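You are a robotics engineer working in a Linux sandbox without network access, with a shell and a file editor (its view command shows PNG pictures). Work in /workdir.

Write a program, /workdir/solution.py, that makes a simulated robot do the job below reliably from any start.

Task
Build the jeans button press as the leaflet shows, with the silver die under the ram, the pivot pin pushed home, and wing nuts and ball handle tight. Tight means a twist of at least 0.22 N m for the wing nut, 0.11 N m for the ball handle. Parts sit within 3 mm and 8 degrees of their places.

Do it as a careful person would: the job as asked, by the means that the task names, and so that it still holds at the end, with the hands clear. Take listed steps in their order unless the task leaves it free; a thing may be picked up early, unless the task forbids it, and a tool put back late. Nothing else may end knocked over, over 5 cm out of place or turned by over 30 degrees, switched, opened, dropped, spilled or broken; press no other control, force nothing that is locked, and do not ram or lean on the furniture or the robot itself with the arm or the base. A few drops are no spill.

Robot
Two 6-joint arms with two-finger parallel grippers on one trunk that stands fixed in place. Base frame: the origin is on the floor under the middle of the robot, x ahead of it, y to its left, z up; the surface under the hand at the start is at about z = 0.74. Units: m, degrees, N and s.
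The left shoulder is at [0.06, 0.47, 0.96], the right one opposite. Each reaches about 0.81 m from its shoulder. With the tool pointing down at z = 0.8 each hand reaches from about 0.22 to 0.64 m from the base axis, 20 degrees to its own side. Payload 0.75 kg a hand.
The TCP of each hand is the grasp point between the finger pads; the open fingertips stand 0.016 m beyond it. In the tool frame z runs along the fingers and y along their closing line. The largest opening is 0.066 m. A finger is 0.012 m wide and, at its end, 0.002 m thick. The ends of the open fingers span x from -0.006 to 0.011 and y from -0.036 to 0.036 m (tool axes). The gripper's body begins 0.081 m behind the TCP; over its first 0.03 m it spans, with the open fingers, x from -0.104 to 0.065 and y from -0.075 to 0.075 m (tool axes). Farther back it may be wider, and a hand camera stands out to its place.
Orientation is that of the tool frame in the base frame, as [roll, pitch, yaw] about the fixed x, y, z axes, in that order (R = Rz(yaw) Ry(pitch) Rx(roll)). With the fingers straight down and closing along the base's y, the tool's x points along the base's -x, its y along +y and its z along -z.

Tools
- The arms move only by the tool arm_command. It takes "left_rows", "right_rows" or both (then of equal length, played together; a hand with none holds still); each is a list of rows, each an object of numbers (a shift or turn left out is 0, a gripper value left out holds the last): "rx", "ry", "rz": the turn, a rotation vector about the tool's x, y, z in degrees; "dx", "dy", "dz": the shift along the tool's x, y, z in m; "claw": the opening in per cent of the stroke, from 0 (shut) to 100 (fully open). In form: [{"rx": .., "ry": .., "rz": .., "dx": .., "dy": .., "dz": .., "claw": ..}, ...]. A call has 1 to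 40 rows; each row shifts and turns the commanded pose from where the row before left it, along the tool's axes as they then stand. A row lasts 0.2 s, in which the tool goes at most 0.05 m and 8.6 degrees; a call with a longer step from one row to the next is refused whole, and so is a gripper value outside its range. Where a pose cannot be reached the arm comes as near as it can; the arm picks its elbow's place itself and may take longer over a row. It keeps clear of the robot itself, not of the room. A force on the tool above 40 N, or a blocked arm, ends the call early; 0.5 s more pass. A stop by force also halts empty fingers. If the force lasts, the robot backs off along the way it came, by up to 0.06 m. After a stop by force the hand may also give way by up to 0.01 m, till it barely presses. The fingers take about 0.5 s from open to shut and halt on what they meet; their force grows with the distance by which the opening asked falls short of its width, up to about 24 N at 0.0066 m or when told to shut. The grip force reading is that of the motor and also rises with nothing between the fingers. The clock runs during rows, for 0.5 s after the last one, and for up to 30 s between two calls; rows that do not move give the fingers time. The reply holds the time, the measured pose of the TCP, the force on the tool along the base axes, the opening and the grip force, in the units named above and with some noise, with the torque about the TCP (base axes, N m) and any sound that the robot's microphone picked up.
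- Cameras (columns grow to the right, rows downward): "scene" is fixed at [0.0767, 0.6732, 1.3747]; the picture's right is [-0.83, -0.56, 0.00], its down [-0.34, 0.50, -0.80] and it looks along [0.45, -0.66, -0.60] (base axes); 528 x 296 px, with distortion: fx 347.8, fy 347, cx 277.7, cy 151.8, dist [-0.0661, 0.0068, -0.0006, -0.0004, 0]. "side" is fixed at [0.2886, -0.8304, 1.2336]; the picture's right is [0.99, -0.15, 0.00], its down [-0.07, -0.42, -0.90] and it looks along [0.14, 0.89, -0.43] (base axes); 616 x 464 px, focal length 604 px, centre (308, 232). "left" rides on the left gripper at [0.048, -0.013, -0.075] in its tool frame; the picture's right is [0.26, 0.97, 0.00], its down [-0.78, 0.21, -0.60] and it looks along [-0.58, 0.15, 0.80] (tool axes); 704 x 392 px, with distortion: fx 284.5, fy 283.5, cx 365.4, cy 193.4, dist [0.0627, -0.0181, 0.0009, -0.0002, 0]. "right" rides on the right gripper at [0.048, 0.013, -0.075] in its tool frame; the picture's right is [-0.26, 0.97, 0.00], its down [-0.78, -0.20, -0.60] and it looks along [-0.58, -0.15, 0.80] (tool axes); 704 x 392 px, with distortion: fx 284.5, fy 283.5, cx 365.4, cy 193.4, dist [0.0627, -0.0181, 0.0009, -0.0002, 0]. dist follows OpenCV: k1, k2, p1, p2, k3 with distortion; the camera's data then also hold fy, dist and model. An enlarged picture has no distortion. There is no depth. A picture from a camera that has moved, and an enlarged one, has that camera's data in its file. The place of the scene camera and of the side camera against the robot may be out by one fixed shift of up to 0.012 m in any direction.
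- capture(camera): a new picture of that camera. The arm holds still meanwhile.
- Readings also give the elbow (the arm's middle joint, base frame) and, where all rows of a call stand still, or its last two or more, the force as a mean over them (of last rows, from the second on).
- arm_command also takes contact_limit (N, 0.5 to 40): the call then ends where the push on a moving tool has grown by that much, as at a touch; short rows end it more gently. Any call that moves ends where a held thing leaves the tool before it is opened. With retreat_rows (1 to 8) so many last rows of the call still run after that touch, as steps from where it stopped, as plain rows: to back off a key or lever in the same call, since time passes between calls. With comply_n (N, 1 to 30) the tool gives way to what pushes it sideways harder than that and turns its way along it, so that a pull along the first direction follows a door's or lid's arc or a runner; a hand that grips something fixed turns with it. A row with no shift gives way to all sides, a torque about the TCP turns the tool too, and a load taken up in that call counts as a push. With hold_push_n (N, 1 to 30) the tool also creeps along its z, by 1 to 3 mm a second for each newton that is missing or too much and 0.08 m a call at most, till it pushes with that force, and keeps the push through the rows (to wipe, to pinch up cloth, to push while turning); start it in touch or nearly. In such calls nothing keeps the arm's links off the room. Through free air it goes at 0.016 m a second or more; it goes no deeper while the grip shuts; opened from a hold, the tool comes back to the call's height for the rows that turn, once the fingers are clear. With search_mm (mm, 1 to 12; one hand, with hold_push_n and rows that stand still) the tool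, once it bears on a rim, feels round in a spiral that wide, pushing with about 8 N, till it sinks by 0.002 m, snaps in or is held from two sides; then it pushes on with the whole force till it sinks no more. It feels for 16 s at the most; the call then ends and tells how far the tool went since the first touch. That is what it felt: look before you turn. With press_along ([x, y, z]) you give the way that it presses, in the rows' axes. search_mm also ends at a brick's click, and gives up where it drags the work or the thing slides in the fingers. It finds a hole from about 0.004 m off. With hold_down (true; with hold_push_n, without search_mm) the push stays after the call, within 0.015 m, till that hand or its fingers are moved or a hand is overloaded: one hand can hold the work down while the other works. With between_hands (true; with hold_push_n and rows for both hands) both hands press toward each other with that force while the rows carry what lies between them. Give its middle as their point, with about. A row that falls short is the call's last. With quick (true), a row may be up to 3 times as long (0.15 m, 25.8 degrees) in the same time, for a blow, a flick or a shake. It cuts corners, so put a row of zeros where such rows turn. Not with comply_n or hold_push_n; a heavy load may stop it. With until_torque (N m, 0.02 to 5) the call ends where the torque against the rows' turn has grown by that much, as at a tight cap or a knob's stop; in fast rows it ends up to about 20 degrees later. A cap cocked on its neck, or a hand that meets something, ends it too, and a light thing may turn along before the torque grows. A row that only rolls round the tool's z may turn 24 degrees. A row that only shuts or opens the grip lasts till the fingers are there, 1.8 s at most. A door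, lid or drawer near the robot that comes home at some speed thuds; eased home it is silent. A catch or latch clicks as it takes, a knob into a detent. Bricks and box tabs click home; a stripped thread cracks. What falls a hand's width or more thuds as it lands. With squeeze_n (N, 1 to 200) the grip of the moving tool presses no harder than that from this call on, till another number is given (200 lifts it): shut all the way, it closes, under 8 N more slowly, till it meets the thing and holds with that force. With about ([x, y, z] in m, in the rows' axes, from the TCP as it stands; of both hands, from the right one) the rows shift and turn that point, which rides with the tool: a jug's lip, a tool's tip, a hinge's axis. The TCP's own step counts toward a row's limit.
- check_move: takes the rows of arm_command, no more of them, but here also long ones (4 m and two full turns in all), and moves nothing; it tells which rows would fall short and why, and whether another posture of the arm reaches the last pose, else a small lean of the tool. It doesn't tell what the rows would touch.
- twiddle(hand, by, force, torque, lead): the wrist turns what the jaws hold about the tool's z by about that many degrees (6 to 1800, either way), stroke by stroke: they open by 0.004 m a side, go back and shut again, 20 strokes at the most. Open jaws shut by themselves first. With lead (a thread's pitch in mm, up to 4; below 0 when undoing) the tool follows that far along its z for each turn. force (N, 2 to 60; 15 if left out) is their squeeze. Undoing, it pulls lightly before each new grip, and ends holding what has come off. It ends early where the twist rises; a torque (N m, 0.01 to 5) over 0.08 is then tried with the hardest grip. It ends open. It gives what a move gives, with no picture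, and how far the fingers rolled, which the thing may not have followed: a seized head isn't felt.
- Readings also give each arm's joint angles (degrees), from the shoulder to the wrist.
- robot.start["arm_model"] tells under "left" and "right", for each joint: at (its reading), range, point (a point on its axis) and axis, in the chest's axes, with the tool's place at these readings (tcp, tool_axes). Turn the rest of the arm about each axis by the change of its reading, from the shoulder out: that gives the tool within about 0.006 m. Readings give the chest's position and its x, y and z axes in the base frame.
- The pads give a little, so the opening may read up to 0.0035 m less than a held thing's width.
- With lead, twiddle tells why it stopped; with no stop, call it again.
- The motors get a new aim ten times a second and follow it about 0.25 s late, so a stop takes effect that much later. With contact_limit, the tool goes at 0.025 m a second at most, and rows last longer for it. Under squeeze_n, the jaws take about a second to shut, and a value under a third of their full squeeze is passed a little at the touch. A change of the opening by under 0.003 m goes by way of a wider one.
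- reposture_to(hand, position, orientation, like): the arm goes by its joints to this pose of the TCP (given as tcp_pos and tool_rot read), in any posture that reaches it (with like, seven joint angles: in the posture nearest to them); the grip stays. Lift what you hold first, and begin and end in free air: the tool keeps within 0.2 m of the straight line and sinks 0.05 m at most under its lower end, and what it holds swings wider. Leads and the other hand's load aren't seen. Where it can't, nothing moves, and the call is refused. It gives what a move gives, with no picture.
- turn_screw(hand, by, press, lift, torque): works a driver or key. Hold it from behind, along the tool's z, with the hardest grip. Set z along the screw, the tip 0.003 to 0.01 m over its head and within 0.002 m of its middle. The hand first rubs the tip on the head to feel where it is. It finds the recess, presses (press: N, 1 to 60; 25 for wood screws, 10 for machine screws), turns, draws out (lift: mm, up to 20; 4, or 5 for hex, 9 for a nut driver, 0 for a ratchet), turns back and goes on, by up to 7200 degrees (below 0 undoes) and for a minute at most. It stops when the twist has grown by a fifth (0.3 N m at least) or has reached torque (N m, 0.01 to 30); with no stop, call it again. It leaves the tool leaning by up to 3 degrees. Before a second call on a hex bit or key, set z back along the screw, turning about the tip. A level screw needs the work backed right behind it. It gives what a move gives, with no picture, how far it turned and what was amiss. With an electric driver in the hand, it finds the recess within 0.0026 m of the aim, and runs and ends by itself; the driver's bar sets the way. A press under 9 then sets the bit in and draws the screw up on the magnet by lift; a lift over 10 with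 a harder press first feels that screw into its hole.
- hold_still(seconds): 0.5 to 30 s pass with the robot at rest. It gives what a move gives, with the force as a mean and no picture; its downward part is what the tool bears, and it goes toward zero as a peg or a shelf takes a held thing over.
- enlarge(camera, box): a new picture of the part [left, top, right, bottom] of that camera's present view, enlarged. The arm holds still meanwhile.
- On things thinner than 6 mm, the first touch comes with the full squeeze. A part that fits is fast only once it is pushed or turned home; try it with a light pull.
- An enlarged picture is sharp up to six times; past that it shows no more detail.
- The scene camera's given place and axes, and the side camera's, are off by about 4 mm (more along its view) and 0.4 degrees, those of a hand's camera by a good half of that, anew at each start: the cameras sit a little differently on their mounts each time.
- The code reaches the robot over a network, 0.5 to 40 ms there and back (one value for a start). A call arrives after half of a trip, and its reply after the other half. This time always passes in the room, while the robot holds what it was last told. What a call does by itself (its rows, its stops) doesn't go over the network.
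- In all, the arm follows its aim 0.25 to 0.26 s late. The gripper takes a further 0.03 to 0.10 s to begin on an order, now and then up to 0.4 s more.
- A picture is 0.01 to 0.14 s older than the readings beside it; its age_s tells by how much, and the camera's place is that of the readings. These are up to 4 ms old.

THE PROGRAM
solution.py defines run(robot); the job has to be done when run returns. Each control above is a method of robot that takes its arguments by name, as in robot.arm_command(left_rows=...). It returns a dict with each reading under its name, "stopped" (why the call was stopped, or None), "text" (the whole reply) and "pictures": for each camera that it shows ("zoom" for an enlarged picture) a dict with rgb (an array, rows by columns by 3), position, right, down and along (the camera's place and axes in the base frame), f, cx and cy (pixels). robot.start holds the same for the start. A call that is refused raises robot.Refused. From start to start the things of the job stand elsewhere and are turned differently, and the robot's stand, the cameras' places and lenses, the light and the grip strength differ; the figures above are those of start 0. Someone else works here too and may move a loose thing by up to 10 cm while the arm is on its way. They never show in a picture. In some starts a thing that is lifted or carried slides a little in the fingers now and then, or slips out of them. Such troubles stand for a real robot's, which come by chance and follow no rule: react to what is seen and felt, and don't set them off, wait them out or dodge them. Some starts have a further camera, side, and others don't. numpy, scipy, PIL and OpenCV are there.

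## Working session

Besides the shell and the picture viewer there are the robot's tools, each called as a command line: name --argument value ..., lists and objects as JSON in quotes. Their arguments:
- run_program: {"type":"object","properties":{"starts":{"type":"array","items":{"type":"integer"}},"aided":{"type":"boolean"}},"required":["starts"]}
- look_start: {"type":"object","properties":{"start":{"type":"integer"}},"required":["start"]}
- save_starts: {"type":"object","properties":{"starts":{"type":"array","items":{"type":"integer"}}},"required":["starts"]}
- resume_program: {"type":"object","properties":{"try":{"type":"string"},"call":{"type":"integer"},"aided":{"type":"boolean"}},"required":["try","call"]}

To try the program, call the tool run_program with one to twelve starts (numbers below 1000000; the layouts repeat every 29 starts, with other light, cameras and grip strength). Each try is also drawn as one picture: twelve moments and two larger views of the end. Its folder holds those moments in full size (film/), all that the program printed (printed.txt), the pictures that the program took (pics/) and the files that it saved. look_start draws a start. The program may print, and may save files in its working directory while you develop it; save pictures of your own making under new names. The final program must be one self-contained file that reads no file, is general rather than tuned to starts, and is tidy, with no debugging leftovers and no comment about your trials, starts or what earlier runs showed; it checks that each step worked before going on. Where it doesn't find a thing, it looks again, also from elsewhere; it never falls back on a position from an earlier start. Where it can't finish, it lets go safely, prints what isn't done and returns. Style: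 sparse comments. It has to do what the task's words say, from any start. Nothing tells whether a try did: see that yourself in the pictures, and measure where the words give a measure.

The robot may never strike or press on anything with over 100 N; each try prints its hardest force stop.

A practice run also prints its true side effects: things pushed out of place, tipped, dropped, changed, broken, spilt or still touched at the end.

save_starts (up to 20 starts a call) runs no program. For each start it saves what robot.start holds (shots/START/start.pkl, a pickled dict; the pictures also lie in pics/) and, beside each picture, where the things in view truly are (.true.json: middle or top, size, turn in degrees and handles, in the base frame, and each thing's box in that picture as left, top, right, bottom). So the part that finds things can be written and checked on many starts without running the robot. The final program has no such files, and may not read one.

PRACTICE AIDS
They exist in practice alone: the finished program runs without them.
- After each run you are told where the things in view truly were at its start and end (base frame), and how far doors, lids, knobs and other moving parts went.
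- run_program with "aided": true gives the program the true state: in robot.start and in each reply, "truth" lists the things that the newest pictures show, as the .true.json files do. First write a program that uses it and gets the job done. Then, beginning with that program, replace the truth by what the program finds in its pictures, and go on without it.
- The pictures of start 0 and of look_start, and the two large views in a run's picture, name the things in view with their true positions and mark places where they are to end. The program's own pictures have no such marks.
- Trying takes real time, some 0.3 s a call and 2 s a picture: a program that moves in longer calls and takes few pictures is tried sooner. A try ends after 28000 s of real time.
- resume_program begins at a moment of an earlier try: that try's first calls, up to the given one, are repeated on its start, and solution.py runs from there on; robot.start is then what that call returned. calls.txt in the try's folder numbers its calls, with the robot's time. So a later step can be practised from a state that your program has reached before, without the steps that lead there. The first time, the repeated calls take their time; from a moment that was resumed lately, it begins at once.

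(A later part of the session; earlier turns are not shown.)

```bash
cd /workdir && cat src/scene.py && cat src/shapes.py | sed -n 60,151p
```

```text
X, Y, Z = (1, 0, 0), (0, 1, 0), (0, 0, 1)
# Where a part is gripped: centre, closing axis, width, how far the fingertips reach past the centre (mm), and a price.
GRIPS = {
    'frame': [((28, 0, 129), X, 27.4, 13, 0), ((22, 0, 129), Y, 26, 13, 0.4)],
    'washer': [((0, 0, 1), Y, 18, 3.5, 0), ((0, 0, 1), Y, 18, 0.5, 3)],
    'wing nut': [((0, 0, 12.5), X, 33.6, 5, 0), ((0, 0, 7), Y, 14, 3, 0), ((0, 0, 7), (1, 2, 0), 14, 3, 2), ((0, 0, 7), (-1, 2, 0), 14, 3, 2)],
    'silver die': [((0, 0, 19.5), Y, 22, 5, 0)],
    'brass die': [((0, 0, 19.5), Y, 18, 5, 0)],
    'black die': [((0, 0, 19.5), Y, 18, 5, 0)],
    'spring': [((0, 0, 17), Y, 18.4, 5, 0)],
    'ram': [((0, 0, 80), Y, 22, 6, 0)],
    'lever': [((10, 0, 12), Y, 11.6, 5.5, 0), ((10, 0, 9.3), Z, 18.6, 3, 1)],
    'pin': [((0, 0, 41), Y, 17, 4.5, 0)],
    'ball': [((0, 0, 21.5), Y, 32, 7, 0)],
}
# The ways a part can rest on the table, as turns about its x and y (degrees).
RESTS = {
    'frame': [(0, 0), (85, 0), (-85, 0)],
    'washer': [(0, 0)],
    'wing nut': [(0, 0), (121, 0), (180, 0)],
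    'silver die': [(0, 0), (0, 90), (0, 180)],
    'brass die': [(0, 0), (0, 90), (0, 180)],
    'black die': [(0, 0), (0, 90), (0, 180)],
    'spring': [(0, 0), (0, 90)],
    'ram': [(0, 0), (0, 86), (0, 180)],
    'lever': [(0, 0), (90, 0), (-90, 0)],
    'pin': [(90, 0), (180, 0)],
    'ball': [(0, 0), (0, 69), (0, 180)],
}
# The ways a part may be put down between two grips, and their prices.
PAUSES = {
    'frame': [((0, 0), 0)], 'washer': [((0, 0), 3)], 'wing nut': [((0, 0), 0), ((121, 0), 3), ((38, 0), 2)],
    'silver die': [((0, 0), 1), ((0, 90), 1)], 'brass die': [((0, 0), 1), ((0, 90), 1)], 'black die': [((0, 0), 1), ((0, 90), 1)],
    'spring': [((0, 0), 0), ((0, 90), 2)], 'ram': [((0, 86), 0)], 'lever': [((0, 0), 0), ((90, 0), 2), ((-90, 0), 2)],
    'pin': [((90, 0), 0)], 'ball': [((0, 0), 0), ((0, 69), 3)],
}
# Patches of the board (cm from its middle), in each of which the freest spot is a place to put things down.
CELLS = (((-17, -14, -11), (-8, -4, 0, 4), (7, 9, 11), (13, 15)),
         ((-29, -26, -23), (-20, -17, -14), (-11, -8, -5), (-2, 0, 2), (5, 8, 11), (14, 17, 20), (23, 26, 29)))
SPINS = {'frame': 1, 'lever': 1, 'wing nut': 2}
LIFT = 0.03


def lattice(centre, half, step, z=BOARD_Z):
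    xs, ys = (np.arange(-h, h + step / 2, step) + c for c, h in zip(centre, np.broadcast_to(half, 2)))
    return np.stack(np.meshgrid(xs, ys, z, indexing='ij'), -1).reshape(-1, 3)


def lying(kind, way, yaw):
    """The pose of a part that rests in this way with its middle over the origin."""
    shape, R = SHAPES[kind], rot_z(yaw) @ rot(np.radians([*way, 0]))
    return pose(R, -np.r_[(R @ shape.middle)[:2], (shape.corners @ R[2]).min()])


class Part:
    def __init__(self, kind, T=None):
        self.kind, self.shape, self.T = kind, SHAPES[kind], T
        self.built = self.doubtful = self.snug = False
        self.seat, self.failed, self.forks, self.turns = None, [], [], 0.0

    @property
    def centre(self):
        return apply(self.T, self.shape.middle)

    @property
    def height(self):
        """How far it is above its seat."""
        return self.T[2, 3] - self.seat.P[2, 3]


class Scene:
    def __init__(self):
        self.board, self.holders, self.base = Part('board'), Part('holders'), Part('base')
        self.parts = [Part(kind) for kind in ('frame', 'washer', 'washer', 'wing nut', 'wing nut', 'silver die', 'brass die',
                                              'black die', 'spring', 'ram', 'lever', 'pin', 'ball')]
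        self.frame, self.lever = self.parts[0], self.parts[10]

    def things(self, *but):
        return [p for p in [self.holders, self.base] + self.parts if p.T is not None and p not in but]

    def points(self, *but):
        """Points all over the things; till the frame is found, also wherever its top may be."""
        P = np.vstack([apply(p.T, p.shape.skin) for p in self.things(*but)])
        if self.frame.T is None:
            P = np.vstack([P, lattice(self.board.T[:2, 3], (0.2, 0.46), 0.02, BOARD_Z + 0.17)])
        return P[P[:, 2] > BOARD_Z + 0.001]

    def move(self, target, T):
        """Gives a thing a new pose, and takes along what is built on it."""
        change, target.T = T @ inv(target.T), T
        for part in self.parts:
            if part.built and part.seat.target is target:
                self.move(part, change @ part.T)

    def hidden(self, point, eye):
        return any(p.shape.hides(apply(inv(p.T), [point]), apply(inv(p.T), eye))[0] for p in self.things())

    def level(self, P, rim=0.0):
        on_board = np.all(np.abs(P[..., :2] - self.board.T[:2, 3]) < np.add((0.21, 0.34), rim), -1)
        return np.where(on_board, BOARD_Z, TABLE_Z)

    def support(self, P):
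        """The height of what a thing at these places would lie on."""
        z = self.level(P)
        for part in [self.holders, self.base] + [self.frame] * self.frame.built:
            local = np.abs(apply(inv(part.T), P)[..., None, :2] - part.shape.decks[:, :2]) < part.shape.decks[:, 2:4]
            z = np.maximum(z, (local.all(-1) * (part.T[2, 3] + part.shape.decks[:, 4])).max(-1))
        return z

    def lattice(self, centre, half, step):
        places = lattice(centre, half, step)
        places[:, 2] = self.support(places)
        return places

    def room(self, P):
        """The least gap between these points and the table, the leaflet behind the board, and the robot's stand."""
        leaflet = self.board.T[0, 3] + 0.222 + 0.45 * (P[:, 2] - TABLE_Z) - P[:, 0]
        return min((P[:, 2] - self.level(P, 0.002)).min(), leaflet.min(), np.maximum(P[:, 0] - 0.205, P[:, 2] - 0.86).min())

    def rest(self, kind, way, yaw, place):
        """The pose of a part that rests with its middle over this place; over an edge it leans."""
        T = shifted(lying(kind, way, yaw), (*place[:2], self.support(place)))
        if kind in MASS:
            P, centre = apply(T, SHAPES[kind].skin), apply(T, MASS[kind][1])
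            P = P[P[:, 2] < P[:, 2].min() + 0.001]
            if np.ptp(self.support(P)) > 0.001:
                A = np.column_stack([np.ones(len(P)), np.cross(P - centre, UP)[:, :2]])
                rise, a, b = linprog([1, 0, 0], -A, P[:, 2] - self.support(P), bounds=[(None, None), (-0.2, 0.2), (-0.2, 0.2)]).x
                T = shifted(turned(T, np.r_[centre[:2], P[:, 2].min()], (a, b, 0)), UP * rise)
        return T


class Space:
    """The free room for one arm, among the given points."""

    def __init__(self, scene, arm, points):
        self.scene, self.arm, self.points = scene, arm, points
        self.high = points[points[:, 2] > 0.82]
        self.palm = palm(-arm.sign)

    def gap(self, T, opening, held=None):
        local = apply(inv(T), self.points)
        local = local[(np.abs(local - (-0.02, 0, -0.11)) < (0.115, 0.1, 0.155)).all(1)]
        gap = 0.025
        for shape, spare, near in ((fingers(round(opening * 1000)), 0, (local[:, 2] > -0.1) & (np.abs(local[:, 0]) < 0.055)),
                                   (self.palm, 0.005, local[:, 2] < -0.045)):
            gap = min(gap, self.scene.room(apply(T, shape.corners)) - spare)
            if near.any():
                gap = min(gap, shape.gap(local[near]).min() - spare)
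        if held is not None:
            gap = min(gap, self.gap_of(held[0], T @ held[1]))
        return gap

    def gap_of(self, shape, T, table=True):
        local = apply(inv(T), self.points)
        local = local[np.abs(local - shape.middle).max(1) < shape.radius + 0.02]
        return min(self.scene.room(apply(T, shape.corners)) if table else 1, shape.gap(local).min() if len(local) else 1)

    def forearm(self, q):
        elbow, wrist = apply(self.arm.stand, self.arm.chain.frames(q)[2][2:4])
        if not len(self.high):
            return 1.0
        share = np.clip((self.high - elbow) @ (wrist - elbow) / 0.09, 0, 1)
        return np.linalg.norm(self.high - elbow - share[:, None] * (wrist - elbow), axis=1).min() - 0.045

    def route(self, start, goal, opening, held=None, margin=0.018):
        """Joint waypoints that keep clear of everything, or None."""
        arm = self.arm

        def gap(q):
            return min(self.gap(arm.fk(q), opening, held), self.forearm(q))

        ends = [(arm.fk(q), min(gap(q), 0.004) - 0.0015) for q in (start, goal)]

        def free(q):
            T = arm.fk(q)
            need = min([margin] + [least + 7 * margin * np.linalg.norm(T[:3, 3] - E[:3, 3]) for E, least in ends])
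            return T[0, 3] > 0.17 and T[1, 3] * arm.sign > -0.36 and gap(q) >= need

        def clear(a, b):
            count = 2 + int(np.abs(b - a) @ (0.7, 0.7, 0.5, 0.25, 0.25, 0.12) / 0.012)
            return all(free(a + (b - a) * k / count) for k in sorted(range(1, count + 1), key=lambda k: -(k & -k)))

        def exits(q):
            T, found = arm.fk(q), []
            ways = [UP, -T[:3, 2]] + [unit(v * (1, 1, 0)) for v in (-T[:3, 2], T[:3, 3] - self.scene.base.centre)]
            for far, way in [(0, UP)] + list(itertools.product((0.04, 0.09), ways)):
                out = arm.ik(shifted(T, way * far), q)
                if out is None or np.abs(out - q).max() > 0.7 or (far and not clear(q, out)):
                    continue
                path = [out] if far else []
                found.append((far, path))
                for k in range(1, 5):
                    higher = out - np.radians([0, 7, 0, 0, 0, 0])
                    if not clear(out, higher):
                        break
                    out = higher
                    found.append((far + 0.06 * k + 0.01, path + [out]))
            return found

        if clear(start, goal):
            return [goal]
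        pairs = sorted(itertools.product(exits(start), exits(goal)), key=lambda p: p[0][0] + p[1][0])
        for (_, out), (_, home) in pairs[:60] + pairs[60::5]:
            if clear((out or [start])[-1], (home or [goal])[-1]):
                return out + home[::-1] + [goal]
        return self.route(start, goal, opening, held, margin / 2) if margin > 0.005 else None

    def carry(self, start, goal, hold, G, toil=0.97):
        """Joint waypoints that bear the frame upright and spare the shoulder, or None."""
        arm, held = self.arm, ('frame', G)
        A, B = arm.fk(start), arm.fk(goal)
        M = B[:3, :3] @ A[:3, :3].T
        yaw = math.atan2(M[1, 0] - M[0, 1], M[0, 0] + M[1, 1])
        ends = [(T, min(self.gap(T, hold.width, (SHAPES['frame'], G)), 0.004) - 0.002) for T in (A, B)]

        def follow(lift, turn):
            up = np.array([0, 0, -lift * DEG])
            limbs, path = [start[:3], start[:3] + up, goal[:3] + up, goal[:3]], [start]
            for leg in range(3):
                count = 1 + int(max(np.abs(limbs[leg + 1] - limbs[leg]).max() / 0.03, (leg == 1) * abs(turn) / 0.07))
                for share in np.arange(1, count + 1) / count:
                    done = np.clip(leg - 1 + share, 0, 1)
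                    R = rot_z(turn * done) @ between(A, pose(rot_z(-yaw)) @ B, done)[:3, :3]
                    q = arm.turned_to(limbs[leg] + (limbs[leg + 1] - limbs[leg]) * share, R, path[-1])
                    if q is None or np.abs(q - path[-1]).max() > 0.35:
                        return None
                    if q[1] < min(start[1] - 0.005, path[-1][1] - 1e-6) and arm.toil(q, held) > toil:
                        return None
                    path.append(q)
            return path[1:] if np.abs(path[-1] - goal).max() < 0.01 else None

        def free(q, margin):
            T = arm.fk(q)
            need = min([margin] + [least + 12 * margin * np.linalg.norm(T[:3, 3] - E[:3, 3]) for E, least in ends])
            return min(self.gap(T, hold.width, (SHAPES['frame'], G)), self.forearm(q)) >= need

        paths = [follow(lift, turn) for lift in (0, 4, 8, 12, 17, 23) for turn in (yaw, yaw - math.copysign(2 * math.pi, yaw))]
        return next((path for margin in (0.024, 0.012) for path in paths[2:] + paths[:2] if path and all(free(q, margin) for q in path)), None)
    def gap(self, P):
        """How far points lie outside, at least."""
        return np.maximum.reduceat(P @ self.planes[:, :3].T + self.planes[:, 3], self.firsts, axis=1).min(1)

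    def hides(self, P, eye, grow=-0.0002):
        start = P @ self.planes[:, :3].T + self.planes[:, 3] - grow
        fall = start - (self.planes[:, :3] @ eye + self.planes[:, 3] - grow)
        t = start / np.where(np.abs(fall) < 1e-12, 1e-12, fall)
        enter = np.maximum.reduceat(np.where(fall > -1e-12, t, 0), self.firsts, axis=1)
        leave = np.minimum.reduceat(np.where(fall > -1e-12, 1, t), self.firsts, axis=1)
        return (np.maximum(enter, 0) < np.minimum(leave, 1)).any(1)

    def outline(self, eye, count):
        """Points on the edges that face eye, and the edges' directions."""
        E = self.edges
        front = np.einsum('ijk,ik->ij', E[:, 2:], eye - E[:, 0]) > 0
        E = E[(front[:, 0] != front[:, 1]) | (front[:, 0] & self.sharp)]
        along = E[:, 1] - E[:, 0]
        length = np.linalg.norm(np.cross(along, unit(eye - self.middle)), axis=1) + 1e-9
        ends = np.cumsum(length)
        at = (np.arange(count) + 0.5) * ends[-1] / count
        k = np.searchsorted(ends, at)
        return E[k, 1] - along[k] * ((ends[k] - at) / length[k])[:, None], along[k] / np.linalg.norm(along[k], axis=1, keepdims=True)

    def skin(self):
        step = 0.003 if self.radius < 0.06 else 0.005
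        points = [self.corners]
        for tri in np.vstack([s.triangles for s in self.solids]):
            n = int(np.linalg.norm(tri - np.roll(tri, 1, 0), axis=1).max() / step) + 1
            i, j = np.triu_indices(n + 1)
            points.append(np.column_stack([i, j - i, n - j]) / n @ tri)
        points = np.vstack(points)
        return points[np.unique(np.round(points / step), axis=0, return_index=True)[1]]


def joined(members):
    """One shape made of several, each with its pose."""
    return Shape([Solid(apply(T, solid.corners) * 1000) for shape, T in members for solid in shape.solids],
                 [np.hstack([apply(T, edges[:, :2]), edges[:, 2:] @ T[:3, :3].T]) for shape, T in members for edges in shape.rings])


def die(radius, recess):
    return Shape([lathe([(3, 0), (3.8, 0.8), (3.8, 9.4)], sides=12), lathe([(radius, 9.4), (radius, 25.4)])],
                 [ring((0, 0, 25.4), recess)] if recess else [])


WING = [(6, 0.5), (7, 0.5), (16.8, 7.7), (16.8, 17.1), (10.9, 17.1), (6, 9)]
SHAPES = {
    'base': Shape([box(-124.8, 124.8, -54.8, 54.8, 0, 20), lathe([(3, 20), (3, 26), (2, 27)], 62, 13, 12)]
                  + [lathe([(3, 20), (3, 38), (2, 39)], x, 13, 12) for x in (-80, 90)],
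                  [ring((x, -35, 20), d) for x, d in ((-45, 8.6), (15, 8.6), (-27, 7.9), (33, 7.9))]),
    'frame': Shape([box(-99.9, 99.9, -24, 24, 0, 9.9), box(14.3, 41.7, -13, 13, 9.9, 146),
                    box(14.3, 41.7, 6.6, 13.4, 146, 170), box(14.3, 41.7, -13.4, -6.6, 146, 170),
                    slab([(0.5, 9.9), (14.3, 9.9), (14.3, 38.5)], -6, 6),
                    slab([(-17, 86), (14.3, 69), (14.3, 111), (-17, 106.7)], -9.5, 9.5), lathe([(16, 76.3), (16, 115)], -30.2)],
                   [ring((x, 0, 9.9), d) for x, d in ((-85, 7), (85, 7), (57, 7), (-30, 8.4))] + [ring((-30.2, 0, 115), 22.8)]
                   + [ring((28, 13.4 * s, 158.2), 6.5, (0, s, 0)) for s in (-1, 1)]),
    'washer': Shape([lathe([(9, 0), (9, 2)])], [ring((0, 0, 2), 7.4), ring((0, 0, 0), 7.4, -UP)]),
    'wing nut': Shape([lathe([(7, 0), (7, 8.9)]), slab(WING, -1.3, 1.3), slab([(-x, z) for x, z in WING], -1.3, 1.3)],
                      [ring((0, 0, 8.9), 6.8), ring((0, 0, 0), 6.8, -UP)]),
    'silver die': die(11, 0),
    'brass die': die(9, 8),
    'black die': die(9, 12),
    'spring': Shape([lathe([(9.2, 0.3), (9.2, 25.3)])], [ring((0, 0, 24.5), 14), ring((0, 0, 1), 14, -UP)]),
    'ram': Shape([lathe([(5, 0), (6, 1), (6, 74)], sides=16), lathe([(11, 74), (11, 85), (10, 86)])]),
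    'lever': Shape([slab([(-82, 0), (-82, 7.7), (-62, 7.7), (-62, 0)], -5.8, 5.8),
                    slab([(-62, 0), (-62, 7.7), (18, 19.8), (82, 19.8), (82, 0)], -5.8, 5.8),
                    lathe([(3, 7.7), (3, 15), (2, 16)], -72, 0, 12)], [ring((68.2, 5.8 * s, 10), 6.5, (0, s, 0)) for s in (-1, 1)]),
    'pin': Shape([lathe([(1.7, 0), (2.9, 2), (2.9, 31)], sides=12), lathe([(9.2, 31), (9.2, 49), (8.2, 50)], sides=6)]),
    'ball': Shape([lathe([(9, 0), (9, 9)]), lathe([(9, 9), (14.7, 14.5), (16, 21.5), (13, 30.2), (6, 35)])], [ring((0, 0, 0), 7, -UP)]),
    'board': Shape([box(-210, 210, -340, 340, -6, 0)]),
    'holders': Shape([box(-164, -156, 30, 110, 0, 8), box(-105, 55, 250, 290, 0, 14), box(93, 127, 183, 217, 0, 30)],
                     [ring((x, 270, 14), 8.6) for x in (-80, -25, 30)] + [ring((110, 200, 30), 13)]),
}


@functools.lru_cache(None)
def fingers(opening):
    """Both fingers in the tool's frame, so many mm apart."""
    blade = [(x, y, 16.5) for x in (-2, 8.5) for y in (0, 2)] + [(x, y, -45) for x in (-17, 23) for y in (3, 24)]
    root = [(x, y, z) for x, z in ((23, -45), (32, -52), (32, -58), (24, -82), (-20, -82), (-22, -58), (-17, -45)) for y in (3, 25)]
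    return Shape([Solid([(x, side * (opening / 2 + y), z) for x, y, z in part]) for part in (blade, root) for side in (1, -1)])


@functools.lru_cache(None)
def palm(lens_side):
    """The gripper's body, wrist and cameras."""
    return Shape([
        box(-24, 26, -75, 75, -112, -81), box(-38, 30, -30, 30, -150, -112), box(-38, 38, -32, 32, -240, -150),
        slab([(26, -86), (44, -76), (55, -72), (66, -84), (55, -99), (26, -96)], 13 * lens_side - 13, 13 * lens_side + 13),
        slab([(-38, -118), (-58, -116), (-94, -99), (-110, -126), (-72, -148), (-38, -142)], -32, 32)])
```

```bash
cd /workdir && cat sc.sh nt.sh exp/full.py && ./sc.sh 039_start295 11 260 | head -60
```

```text
#!/bin/sh
# sc.sh RUN k [width]: k-th step of a run
awk -v k=$2 '/=====/{c++} c==k' runs/$1/notes.txt | grep -v "stops so far\|checkpoint" | sed 's/  */ /g; s/\[ /[/g; s/ \]/]/g' | cut -c1-${3:-170}
#!/bin/sh
# nt.sh run from to [width]
awk -v a=$2 -v b=$3 '{n=substr($1,2)+0; if ($1 ~ /^\[[0-9]+\]$/) last=n; if (last>=a && last<=b) print}' runs/$1/notes.txt | grep -v "^\[[0-9]*\] go \| found \|>> .* None stops\|aim base\|  back " | sed 's/; the commanded pose.*//; s/  */ /g' | cut -c1-${4:-170}


def capped(b, seconds, step, *arguments):
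    ROBOT.limit = ROBOT.clock + seconds
    try:
        ok = b.persist(step, *arguments)
    except Overtime:
        ok = False
        note('OVERTIME')
    ROBOT.limit = 1e9
    if not ok:
        note('FAILED', step.__name__)
        try:
            b.let_go()
        except Exception as trouble:
            blame(trouble)
    return ok


def main(robot, b=None, first=0):
    undone = []
    if b is None:
        b = Builder(robot)
        if not capped(b, 600, b.survey):
            return
        checkpoint(b, 'survey')
        capped(b, 400, b.stage)
    for k, part in list(enumerate(b.scene.parts))[first:]:
        note('=====', part.kind, 'clock', int(ROBOT.clock))
        if ROBOT.clock > 2000:
            undone.append('time')
            break
        if not capped(b, 520 if part.kind in TIGHT else 330, b.mount, part):
            undone.append(part.kind)
            if part.kind in ('frame', 'lever') or part.kind == 'pin' and not part.built:
                break
        checkpoint(b, str(k))
    else:
        note('===== look over', int(ROBOT.clock))
        if not capped(b, 150, b.look_over):
            undone.append('check')
    b.finish()
    note('UNDONE', undone)
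    print('undone', undone)
[1148] ===== lever clock 1580
[1148] plan lever right ((10, 0, 12), (0, 1, 0)) 20 1 0.519 True
[1148] go left 1 [14.9 -33.4 122.3 1. 93. -1.8]
[1149] go right 2 [50.8 31.6 98.1 11.7 32.4 143.]
[1152] fit lever [0.6 0.6 -0.3] [0.7 2.4 -0.2] 0.939 259 1
[1160] width 11.6 of 11.6 off [-0.1 0.5 0.2]
[1162] gauge lever [-0.2 0. 0.1] [-0.3 6.8 0.8] 0.915 3
[1162] go right 3 [35.8 36.8 54.5 13.3 76.7 123.1]
[1164] gauge lever [-0.2 -0. 0.1] [-0. -1. -0.] 0.888 3
[1166] aim [0.7 0.1 0.5] [-0. -0. -0.] 0.859 96 1
[1166] aim frame [-0.1 0.1 0.] [0. 0. 0.1] 0.832 64
[1184] probe 2.3/7.5T 1.1/7.6T 1.0/7.8T 1.2/7.8T 1.7/7.6T 2.2/8.4T 0.5/8.2 1.7/8.1T 0.3/6.9 0.6/6.7 1.1/5.6T 0.3/5.2 0.2/5.0 0.2/3.4 0.4/2.1 0.3/-0.5 0.2/-1.0 0.4/-5.0 met [-0.3 0. -0.] turn [1.2 -2. -0.6]
[1193] press 0.5/16.8 0.4/14.4 0.1/7.3 0.2/4.7 0.9/3.8 2.4/2.6 2.8/2.1 2.8/2.1 2.8/1.9 2.4/2.0 turn [0.3 -1.2 -2.4]
[1195] let go [-0.4 -0.7 -2.5] 31.6
[1197] fit lever [0.2 1. -0.6] [0.3 0.3 0.2] 0.222 222 2
[1199] aim [-0.5 0. 0.8] [0. -0.2 0.1] 0.683 507 1
[1199] aim frame [0.3 0.5 0.] [0. 0.2 0.] 0.676 557
[1200] fit lever [0.3 0.6 -0.5] [0.4 0.6 0.] 0.228 229 2
[1200] go right 1 [36.2 6.5 86.6 11.9 56.6 69.6]
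[1203] aim [-1.8 -0.6 0.3] [0.3 -0.3 -0.2] 0.624 533 1
[1203] aim frame [0.2 0.5 0.3] [-0.2 0.2 -0.] 0.639 625
[1204] fit lever [2. -0.4 3.7] [-0.9 1.3 1.2] 0.408 232 2
[1204] go right 1 [16.9 31.1 57.9 40.9 85.1 153.6]
[1207] aim [0.3 -0.9 0.1] [0.2 -0.2 0.2] 0.616 421 1
[1207] aim frame [0.3 0.4 0.1] [-0. 0.2 -0.2] 0.668 519
[1208] fit lever [-0.5 -0.2 6.1] [1.3 0.1 0.9] 0.287 230 2
[1208] SETBACK the lever is not in its place 
[1209] go right 1 [-14.3 -34.8 123. -3.1 91.6 0.1]
[1210] go right 1 [50.5 31.9 67. -14.8 71.7 35.5]
[1213] go right 2 [19.7 30. 66.1 29.8 75.4 150.1]
[1216] lever (0, 0) [array([9., 37.]), array([5., 24.])]
[1216] lever (90, 0) [array([15., 62.]), array([6., 32.])]
[1216] lever (-90, 0) [array([6., 31.]), array([8., 39.])]
[1216] seek 0 4 missing [] doubtful [] 0
[1216] SETBACK no way to grip the lever 
[1217] SETBACK no way to grip the lever 
[1218] SETBACK no way to grip the lever 
[1219] SETBACK no way to grip the lever 
[1220] SETBACK no way to grip the lever 
[1221] SETBACK no way to grip the lever 
[1221] FAILED mount
[1222] go right 1 [-14.3 -34.8 123. -3.1 91.6 0.1]
[1223] UNDONE ['wing nut', 'lever']
[1223] cpu 196 clock 1.69e+03
```

```bash
cd /workdir && ./sc.sh 039_start297 2 300 | head -70
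```

```text
[136] ===== washer clock 216
[136] plan washer left ((0, 0, 1), (0, 1, 0)) 30 1 2.45 True
[136] go right 1 [-16.2 -32.7 121.7 0.9 90.8 2.2]
[137] go left 2 [-56.1 41.5 83.2 2.4 84.7 3.6]
[140] fit washer [0.5 -0.1 0.3] [0.1 0. 0.2] 0.874 259 1
[145] width 17.4 of 18 off [-0.3 -0.1 3.6]
[147] gauge washer [-0.1 -0. -0.1] [-0.1 0.2 -0.1] 0.839 3
[147] go left 3 [-27.8 32.1 100.2 -42.3 41.1 -87.1]
[149] gauge washer [-0.5 -0. 0.6] [-0.1 -0.2 -0.] 0.935 3
[151] aim [1.1 0.8 -0.4] [-0.2 1.5 0.3] 0.951 440 1
[151] aim base [-0.1 -0.1 -0.] [-0. -0.1 -0.] 0.969 442
[173] probe 2.1/9.3T 1.9/10.4T 1.0/10.3 1.3/10.1T 0.7/8.8 0.7/8.0 1.2/6.1T 0.3/6.5 0.6/4.4 1.0/3.8T 0.9/2.1T 0.4/2.6 1.0/1.4 1.0/1.4 1.1/1.3 1.3/1.2W 1.2/-1.3W 1.3/-1.4W 1.0/-1.3W 0.8/-1.3W 0.9/-1.4W 0.9/-1.3 met [0.5 -1.3 -0.] turn [1.2 -1.9 -0.6]
[176] gauge washer [-0. 0. -0.] [-0.1 -0.3 -0.1] 0.945 3
[178] aim [1.1 0.4 -0.4] [-0.2 1.5 0.1] 0.952 426 1
[178] aim base [-0.1 -0.1 0.] [0. -0.1 -0.] 0.972 415
[197] probe 2.2/8.9T 1.3/8.2T 1.6/7.8T 0.9/8.1 1.1/7.6T 0.5/6.3 0.5/5.8 0.7/3.1T 0.0/2.1 0.7/1.7T 0.3/1.7 0.3/1.7 0.5/1.6W 1.1/0.9W 1.3/-1.0W 0.9/-1.5W 0.9/-1.5W 1.0/-1.4W 1.0/-1.3 met [0.8 -0.4 -0.] turn [1. -1.3 -0.3]
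[200] gauge washer [0. 0. -0.] [-0.1 -0.2 -0.1] 0.934 3
[202] aim [1. 0. -0.4] [-0.2 1.4 0.] 0.944 414 1
[202] aim base [-0.1 -0.1 0.] [0. -0.1 -0.] 0.961 422
[219] probe 3.1/9.0T 0.6/8.1 0.4/5.1 0.5/3.3 0.8/2.0T 0.8/0.7 0.4/0.6 0.6/-1.4 0.6/-1.4 0.7/-1.5 0.7/-1.5W 0.7/-1.5W 1.4/-1.6W 0.8/-1.3W 0.6/-1.3W 1.1/-1.4W 0.5/-1.3 met [0.2 -0.5 -0.] turn [1. -1.4 -1.6]
[222] gauge washer [0. 0. -0.] [-0.1 -0.1 -0.] 0.936 3
[224] aim [0.9 0.4 -0.5] [-0.1 1.4 0.1] 0.951 428 1
[224] aim base [-0.1 -0.1 0.] [0. -0.1 -0.] 0.966 423
[243] probe 3.0/9.5T 1.0/8.4 1.3/6.8T 0.4/4.9 0.9/2.8T 0.5/2.4 0.9/1.0 1.0/0.3 1.4/-1.0 1.4/-1.4 1.3/-1.5 1.3/-1.5 1.4/-1.6W 1.4/-1.5W 1.8/-1.3W 1.2/-1.3W 1.0/-1.3W 1.4/-1.3W 1.1/-1.2 met [-1. -1.1 0.] turn [1.2 -1.6 -1.9]
[246] gauge washer [-0. 0. 0.] [-0.1 -0.1 -0.] 0.944 3
[248] aim [1.3 0.1 -0.3] [-0.2 1.4 0.1] 0.946 427 1
[248] aim base [-0.1 -0. 0.] [-0. -0.1 -0.] 0.962 419
[263] probe 4.4/9.3T 0.4/8.6 0.7/5.7 0.7/4.8 1.0/3.3T 0.5/1.6 0.1/1.5 0.4/1.5 0.5/1.3W 1.8/0.6W 0.9/-1.0W 0.9/-1.1W 1.0/-1.4W 2.3/-1.6W 1.1/-1.3 met [0.3 -0.6 -0.] turn [1.5 -1.9 -2.2]
[266] gauge washer [0. 0. 0.1] [-0.1 0.1 0.] 0.71 3
[268] aim [0.9 0.1 -0.2] [-0.1 1.5 -0.] 0.951 428 1
[268] aim base [-0.1 -0.1 0.] [0. -0.1 -0.] 0.969 418
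[290] probe 3.3/9.2T 0.2/8.9 2.5/8.8T 1.0/7.5T 0.5/7.7 0.7/6.3 1.2/6.4T 0.8/2.8T 0.5/3.0 1.8/2.5T 0.5/1.4 0.3/-0.5 0.6/-1.0 0.6/-1.2 0.7/-1.3 0.7/-1.4W 0.7/-1.7W 1.4/-1.7W 0.5/-1.6W 0.4/-1.6W 1.5/-1.8W 1.3/-1.7 met [-0.2 0.4 0.] turn [1.1 -1.7 -0.7]
[293] gauge washer [-0.1 0.1 0.4] [-0.1 -0.4 -0.1] 0.688 3
[295] aim [1.2 0.1 -0.4] [-0.2 1.4 0.] 0.943 425 1
[295] aim base [-0.1 -0.1 0.] [0. -0.1 -0.] 0.964 413
[316] probe 3.1/9.2T 0.5/8.4 0.8/6.5 0.6/5.5 0.3/3.3 0.7/-0.1 0.5/-0.3 0.5/-0.4 0.8/-0.9 0.7/-1.1 0.7/-1.2 0.2/-1.9 0.4/-1.9 0.4/-2.0 0.4/-2.0W 0.9/-1.7W 0.9/-2.0W 0.9/-1.9W 0.5/-1.8W 1.9/-1.8W 0.6/-1.8 met [0. 0.8 -0.] turn [1.2 -2.1 -2.5]
[318] SETBACK the washer does not go in 
[320] SETBACK no place to put the washer down 
[322] SETBACK no place to put the washer down 
[324] SETBACK no place to put the washer down 
[326] SETBACK no place to put the washer down 
[328] SETBACK no place to put the washer down 
[330] SETBACK no place to put the washer down 
[330] FAILED mount
[332] SETBACK no place to put the washer down 
```

```bash
cd /workdir && python al.py 039_start297 138 147 left | cut -c1-220; grep -h "width" runs/039_*/notes.txt | grep " of 18 off" | sed 's/  */ /g' | cut -c1-70 | head -60 | paste - - 
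```

```text
138 arm_ 20 [-56.1  42.   82.7   2.3  85.    3.8] lead [-0.1 -0.8  0.8  0.1 -0.5 -0.2] tip [280.5 157.8 785.9] w 65.9 
139 arm_ 1 [-56.1  42.   82.8   2.5  84.7   3.8] lead [-0.1 -0.8  0.7 -0.1 -0.2 -0.2] tip [281.3 157.9 785.1] w 42.2 
141 arm_ 3 [-55.6  42.   85.5   2.5  82.1   3.8] lead [ 0.1 -2.3  0.2  0.1 -0.  -0.3] tip [279.1 166.9 773.9] w 42.2 
142 arm_ 4 [-56.   42.   87.3   2.7  80.2   3.5] lead [-0.1 -0.2  0.2 -0.1 -0.3 -0.1] tip [274.5 170.4 766.3] w 42.2 
143 arm_ 6 [-55.6  42.7  88.7   2.8  78.1   3.4] lead [ 0.1 -0.3  0.4 -0.2 -0.3 -0. ] tip [274.1 176.1 755. ] w 42.2 
144 repo 0 [-56.1  43.   88.8   2.8  77.9   3.4] lead [-0.  -0.3  0.3 -0.2 -0.1 -0.1] tip [270.9 175.1 752.5] w 42.2 
145 arm_ 1 [-56.   43.3  89.    3.   77.7   3.5] lead [-0.1 -0.6  0.1 -0.4  0.1 -0.2] tip [271.  177.4 749.8] w 17.4 
146 arm_ 8 [-56.   39.8  89.2   3.   81.    3.7] lead [ 0.  -2.5  0.3 -0.   0.3  0.1] tip [271.1 177.5 777.9] w 17.0 
[204] width 17 of 18 off [-0.3 0. -0.6]	[236] width 17 of 18 off [1.3 0.1 1.7]
[689] width 16.6 of 18 off [ 0.4 -0.2 1.3]	[731] width 16.6 of 18 off [ 0.6 -0.2 0.5]
[224] width 17.3 of 18 off [-0.5 0.1 0.8]	[259] width 17 of 18 off [-0.7 -0.3 0.6]
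[976] width 16.6 of 18 off [-0.2 -0.1 0.4]	[1012] width 16.6 of 18 off [0.1 0.3 0.3]
[82] width 16.5 of 18 off [-0.3 -0.2 0.4]	[292] width 17 of 18 off [ 0.4 -0. 0.3]
[332] width 17 of 18 off [ 1.5 -1. 0.2]	[977] width 16.5 of 18 off [ 0.3 0.1 -0.6]
[1000] width 16.5 of 18 off [1.1 0.8 0.1]	[1037] width 16.5 of 18 off [-0. -0.5 -0.5]
[145] width 17.4 of 18 off [-0.3 -0.1 3.6]	[413] width 17.4 of 18 off [ 0.1 -0.7 0.7]
[974] width 16.3 of 18 off [ 1.2 -0.1 0.5]	[1016] width 16.6 of 18 off [-0.5 0.6 1.1]
[375] width 16.9 of 18 off [ 1. -2. 0.3]	[412] width 17.1 of 18 off [ 0.6 -0.6 0.3]
[995] width 16.3 of 18 off [0.2 0.2 1. ]	[1019] width 16.5 of 18 off [0.1 0.3 0.7]
[1039] width 16.5 of 18 off [-0.4 -0. 0.5]	[1074] width 16.5 of 18 off [ 0.2 -2. 0.2]
[1094] width 16.5 of 18 off [ 0.3 -0.7 0.9]	[196] width 17.2 of 18 off [ 1.4 -0.5 2.6]
[233] width 17.2 of 18 off [ 0. -0.6 -0.1]	[711] width 16.4 of 18 off [-0.7 -0.1 0.5]
[761] width 16.4 of 18 off [-0.1 0.6 0.1]	[155] width 17.1 of 18 off [1.7 0.2 0.4]
[194] width 17.1 of 18 off [-0.8 -0.3 -0.6]	[1006] width 16.5 of 18 off [ 0.9 -0.3 0.7]
[1052] width 16.5 of 18 off [0. 0.8 0.2]	[181] width 17 of 18 off [1.9 0.3 1.4]
[220] width 17.2 of 18 off [ 0.1 1.2 -0.8]	[790] width 16.5 of 18 off [ 1.4 0.2 -0.1]
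[837] width 16.5 of 18 off [ 0.5 -0. -0.1]	[141] width 17.3 of 18 off [ 2. -1.2 -0.1]
[172] width 17.3 of 18 off [1.5 1.4 1. ]	[651] width 16.6 of 18 off [-0.3 0.9 -0.1]
[687] width 16.6 of 18 off [1.9 0.6 0.1]	[172] width 17 of 18 off [ 0.2 -1.2 0.6]
[203] width 17 of 18 off [ 0.9 0.8 -0.1]	[899] width 16.3 of 18 off [-0.1 -0.2 0.5]
[944] width 16.6 of 18 off [-1.5 0. 0. ]	
```

```bash
cd /workdir && cat ov3.py | head -50; ls runs/039_start295 runs/039_start295/pics | head -30; cat src/devlog.py
```

```text
"""ov3.py cols scale run:n,n : pictures with the fitted (red) and prior (blue) edges"""
from tools import *
import cv2
g=lib('src/kin.py','src/cam.py','src/shapes.py','src/fit.py'); globals().update(g)
cols=int(sys.argv[1]); k=float(sys.argv[2]); tiles=[]
for spec in sys.argv[3:]:
    run,ns=spec.split(':'); d='runs/'+run
    log,out=load_run(d); S=pickle.load(open(d+'/stash.pkl','rb'))
    for n in map(int,ns.split(',')):
        o=min(out,key=lambda o:abs(o['n']-n)); n=o['n']; v=View(rgb(o['pic']))
        im=cv2.resize(v.rgb,None,fx=k,fy=k,interpolation=cv2.INTER_AREA if k<1 else cv2.INTER_CUBIC)
        for s,T in [(s,T) for s in S for T,m in s.get('views',[]) if m==n]:
            v.T=T
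            for key,col in (('T0',(0,90,255)),('T',(255,0,0)))[0 if os.environ.get('B') else 1:]:
                for q in (edge_points(v,SHAPES[s['kind']],s[key],[],250)[1]+.5)*k-.5: cv2.circle(im,(int(q[0]*16),int(q[1]*16)),12,col,-1,cv2.LINE_AA,4)
        cv2.putText(im,f'{run[-7:]} {n}',(5,14),0,.5,(255,255,0),1); tiles.append(im)
while len(tiles)%cols: tiles.append(tiles[0]*0)
Image.fromarray(np.vstack([np.hstack(tiles[i:i+cols]) for i in range(0,len(tiles),cols)])).save('tmp/ov.png')
runs/039_start295:
calls.txt
film
film.png
log.pkl
notes.txt
pics
printed.txt
solution.py
stash.pkl
state_0.pkl
state_0in.pkl
state_1.pkl
state_1in.pkl
state_2.pkl
state_2in.pkl
state_3.pkl
state_3in.pkl
state_4.pkl
state_4in.pkl
state_5.pkl
state_5in.pkl
state_6.pkl
state_6in.pkl
state_7.pkl
state_7in.pkl
state_8.pkl
state_8in.pkl
state_9.pkl
state_9in.pkl


import pickle as _pk, time as _tm, traceback as _tb
_LOG = []


def note(*a):
    _LOG.append(f'[{ROBOT.n}] ' + ' '.join(np.array2string(x, precision=1, suppress_small=True, max_line_width=200) if isinstance(x, np.ndarray) else f'{x:.3g}' if isinstance(x, float) else str(x) for x in a))


_STASH = []


def stash(**k):
    _STASH.append(dict(k, n=ROBOT.n))


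_seen0 = Arm._seen
def _seen1(self, picture):
    v = _seen0(self, picture); v.n = ROBOT.n
    return v
Arm._seen = _seen1

NAMES = {'press base': 'base', 'press frame': 'frame', 'button die': 'silver die', 'rivet die': 'brass die', 'eyelet die': 'black die', 'return spring': 'spring', 'press ram': 'ram', 'press lever': 'lever', 'pivot pin': 'pin', 'ball handle': 'ball', 'washer': 'washer', 'wing nut': 'wing nut'}


def tell(*kinds):
    """true places relative to the base, in the frame's axes (mm)"""
    b = ROBOT.known.get('press base')
    if not b: return
    for t in ROBOT.truth or []:
        if NAMES.get(t['name']) in kinds and np.abs(np.subtract(t['centre'], b['centre'])[:2] / (.06, .13)).max() < 1:
            d = (np.array(t['centre']) - b['centre']) * 1e3
            d = rot_z(-np.radians(b['yaw'])) @ d - (5, 13, 1)
            note('   TRUE', NAMES[t['name']], d, 'yaw', t['yaw'] - b['yaw'], 'tilt', t.get('tilt'), '| base', np.array(b['centre']) * 1e3, b['yaw'])


def blame(trouble):
    ROBOT.save(); note('SETBACK', trouble, '' if isinstance(trouble, Setback) else _tb.format_exc()[-900:])


def checkpoint(b, name):
    S = dict(n=ROBOT.n, arms=[{k: v for k, v in a.__dict__.items() if k not in ('robot', 'chain', 'held', 'hold', 'stance')} for a in b.arms],
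             held=[a.held and (b.scene.parts.index(a.held[0]), a.held[1], (a.hold.kind, a.hold.grip, a.hold.pitch, a.hold.flip)) for a in b.arms],
             parts=[{k: v for k, v in p.__dict__.items() if k not in ('shape', 'seat', 'failed', 'forks')} for p in [b.scene.board, b.scene.holders, b.scene.base] + b.scene.parts],
             start=ROBOT.start0, known=ROBOT.known)
    _pk.dump(S, open(f'state_{name}.pkl', 'wb')); note('checkpoint', name)


def restore(robot, path):
    S = _pk.load(open(path, 'rb')); now = robot.start
    robot.start = robot.start0 = S['start']; robot.known = S['known']; robot.n = S['n']
    b = Builder(robot)
    for a, d, h in zip(b.arms, S['arms'], S['held']):
        a.__dict__.update(d); a.adopt(np.r_[a.errors, 0, 0][:17]); a.take(now); a.held = h and (b.scene.parts[h[0]], h[1]); a.hold = h and Hold(a, *h[2])
    for p, d in zip([b.scene.board, b.scene.holders, b.scene.base] + b.scene.parts, S['parts']): p.__dict__.update(d)
    return b


class Overtime(BaseException):
    pass


class Logged:
    limit = 1e9
    def __init__(self, robot):
        self._r = robot; self.start = self.start0 = robot.start; self.Refused = robot.Refused; self.log = []; self.n = 0
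        self.log.append((0, 'start', {}, self._slim(robot.start))); self.truth = robot.start.get('truth'); self.clock = 0
        self.known = {t['name']: t for t in self.truth or []}; self.all = list(self.truth or []); self.last = None
    def _slim(self, r):
        o = {k: v for k, v in r.items() if k != 'pictures'}
        o['pictures'] = {k: {a: b for a, b in p.items() if a != 'rgb'} for k, p in r.get('pictures', {}).items()}
        return o
    def __getattr__(self, name):
        f = getattr(self._r, name)
        def call(**kw):
            if self.clock > self.limit:
                self.limit = 1e9
                raise Overtime
            r = f(**kw)
            self.n += 1
            self.log.append((self.n, name, kw, self._slim(r)))
            if 'truth' in r and r.get('pictures'):
                self.truth = r['truth']; self.known.update({t['name']: t for t in self.truth}); self.all += self.truth
            self.clock = r.get('clock', self.clock)
            if 'left_force' in r: self.last = r
            extra = [l for l in r['text'].split('\n') if l and not l.startswith(('clock', 'left_', 'right_', 'chest', 'left j', 'right j', 'truth'))] if 'clock' in r else []
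            if extra or r.get('stopped'): note('   >>', name, r.get('stopped'), ' | '.join(extra)[:400])
            return r
        return call
    def save(self):
        _pk.dump(self.log, open('log.pkl', 'wb')); _pk.dump(_STASH, open('stash.pkl', 'wb')); open('notes.txt', 'w').write('\n'.join(_LOG) + '\n')


def run(robot):
    global ROBOT
    ROBOT = Logged(robot)
    try: main(ROBOT)
    except Exception: note(_tb.format_exc()); print(_tb.format_exc()[-600:])
    finally:
        note('cpu', _tm.process_time(), 'clock', ROBOT.clock); ROBOT.save()
```

```bash
cd /workdir && export OMP_NUM_THREADS=1 && B=1 python ov3.py 3 0.75 039_start295:1164,1166,1197,1200,1204,1208 && python al.py 039_start295 1183 1197 right | cut -c1-160
```

```text
1183 repo 0 [ 37.3  42.8  45.2   8.8  84.9 124.9] lead [-0.1 -0.4 -0.8  0.1  0.4  0.1] tip [496.7 -92.7 938.4] w 11.6 
1184 repo 0 [ 37.3  43.6  44.3   8.8  85.7 124.9] lead [-0.1 -1.1  0.1  0.1 -0.4  0.1] tip [496.6 -92.7 935.1] w 11.6 
1185 repo 0 [ 37.3  43.6  44.8   8.8  85.  125.1] lead [-0.1 -1.1  0.8  0.1 -0.7  0.2] tip [497.3 -92.2 932.6] w 11.7 
1186 repo 0 [ 37.3  43.6  46.2   8.8  83.7 125.1] lead [-0.1 -1.1  0.2  0.1 -0.2 -0.2] tip [497.2 -92.4 925.2] w 11.7 
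1187 repo 0 [ 37.3  43.6  46.7   8.7  83.1 125.1] lead [-0.1 -1.1  0.6  0.2 -0.6 -0.2] tip [497.8 -92.5 922.6] w 11.6 
1188 repo 0 [ 37.3  43.6  46.8   8.7  82.8 125.1] lead [-0.1 -1.1  1.   0.2 -0.7 -0.2] tip [498.4 -92.1 922.2] w 11.6 
1189 repo 0 [ 37.3  43.6  47.2   9.   82.2 124.9] lead [-0.1 -1.1  0.9 -0.1 -0.3 -0.4] tip [498.3 -90.8 920.3] w 11.6 
1190 repo 0 [ 37.4  43.1  48.    9.1  81.4 124.2] lead [-0.2 -0.6  0.3 -0.2  0.5 -0.3] tip [497.7 -89.6 921.3] w 11.6 
1191 repo 0 [ 37.3  43.1  48.    9.2  81.6 123.3] lead [-0.1 -0.6  0.7 -0.3  0.3  0. ] tip [497.5 -90.5 921.2] w 11.6 
1192 repo 0 [ 37.3  43.1  48.1   9.3  81.6 122.8] lead [-0.1 -0.6  0.9 -0.4  0.3 -0. ] tip [496.9 -90.4 920.7] w 11.6 
1193 repo 0 [ 37.3  43.   48.4   9.4  81.6 122.3] lead [-0.1 -0.5  0.8 -0.5  0.3  0.1] tip [495.8 -90.8 920.1] w 11.6 
1194 repo 0 [ 37.4  42.9  48.4   9.4  81.6 122.3] lead [ 0.  -1.5 -0.1 -0.2  0.   0.1] tip [495.2 -90.  921.1] w 11.6 
1195 arm_ 1 [ 37.4  42.9  48.9   9.1  81.3 122.3] lead [ 0.  -1.5 -0.6  0.1  0.3  0.1] tip [495.3 -91.4 918.2] w 31.5 
1196 arm_ 6 [ 36.6  42.2  43.    8.9  88.3 122.8] lead [-0.1 -3.2  0.1  0.  -0.1  0.2] tip [ 496.8 -100.7  955.4] w 31.5 
```

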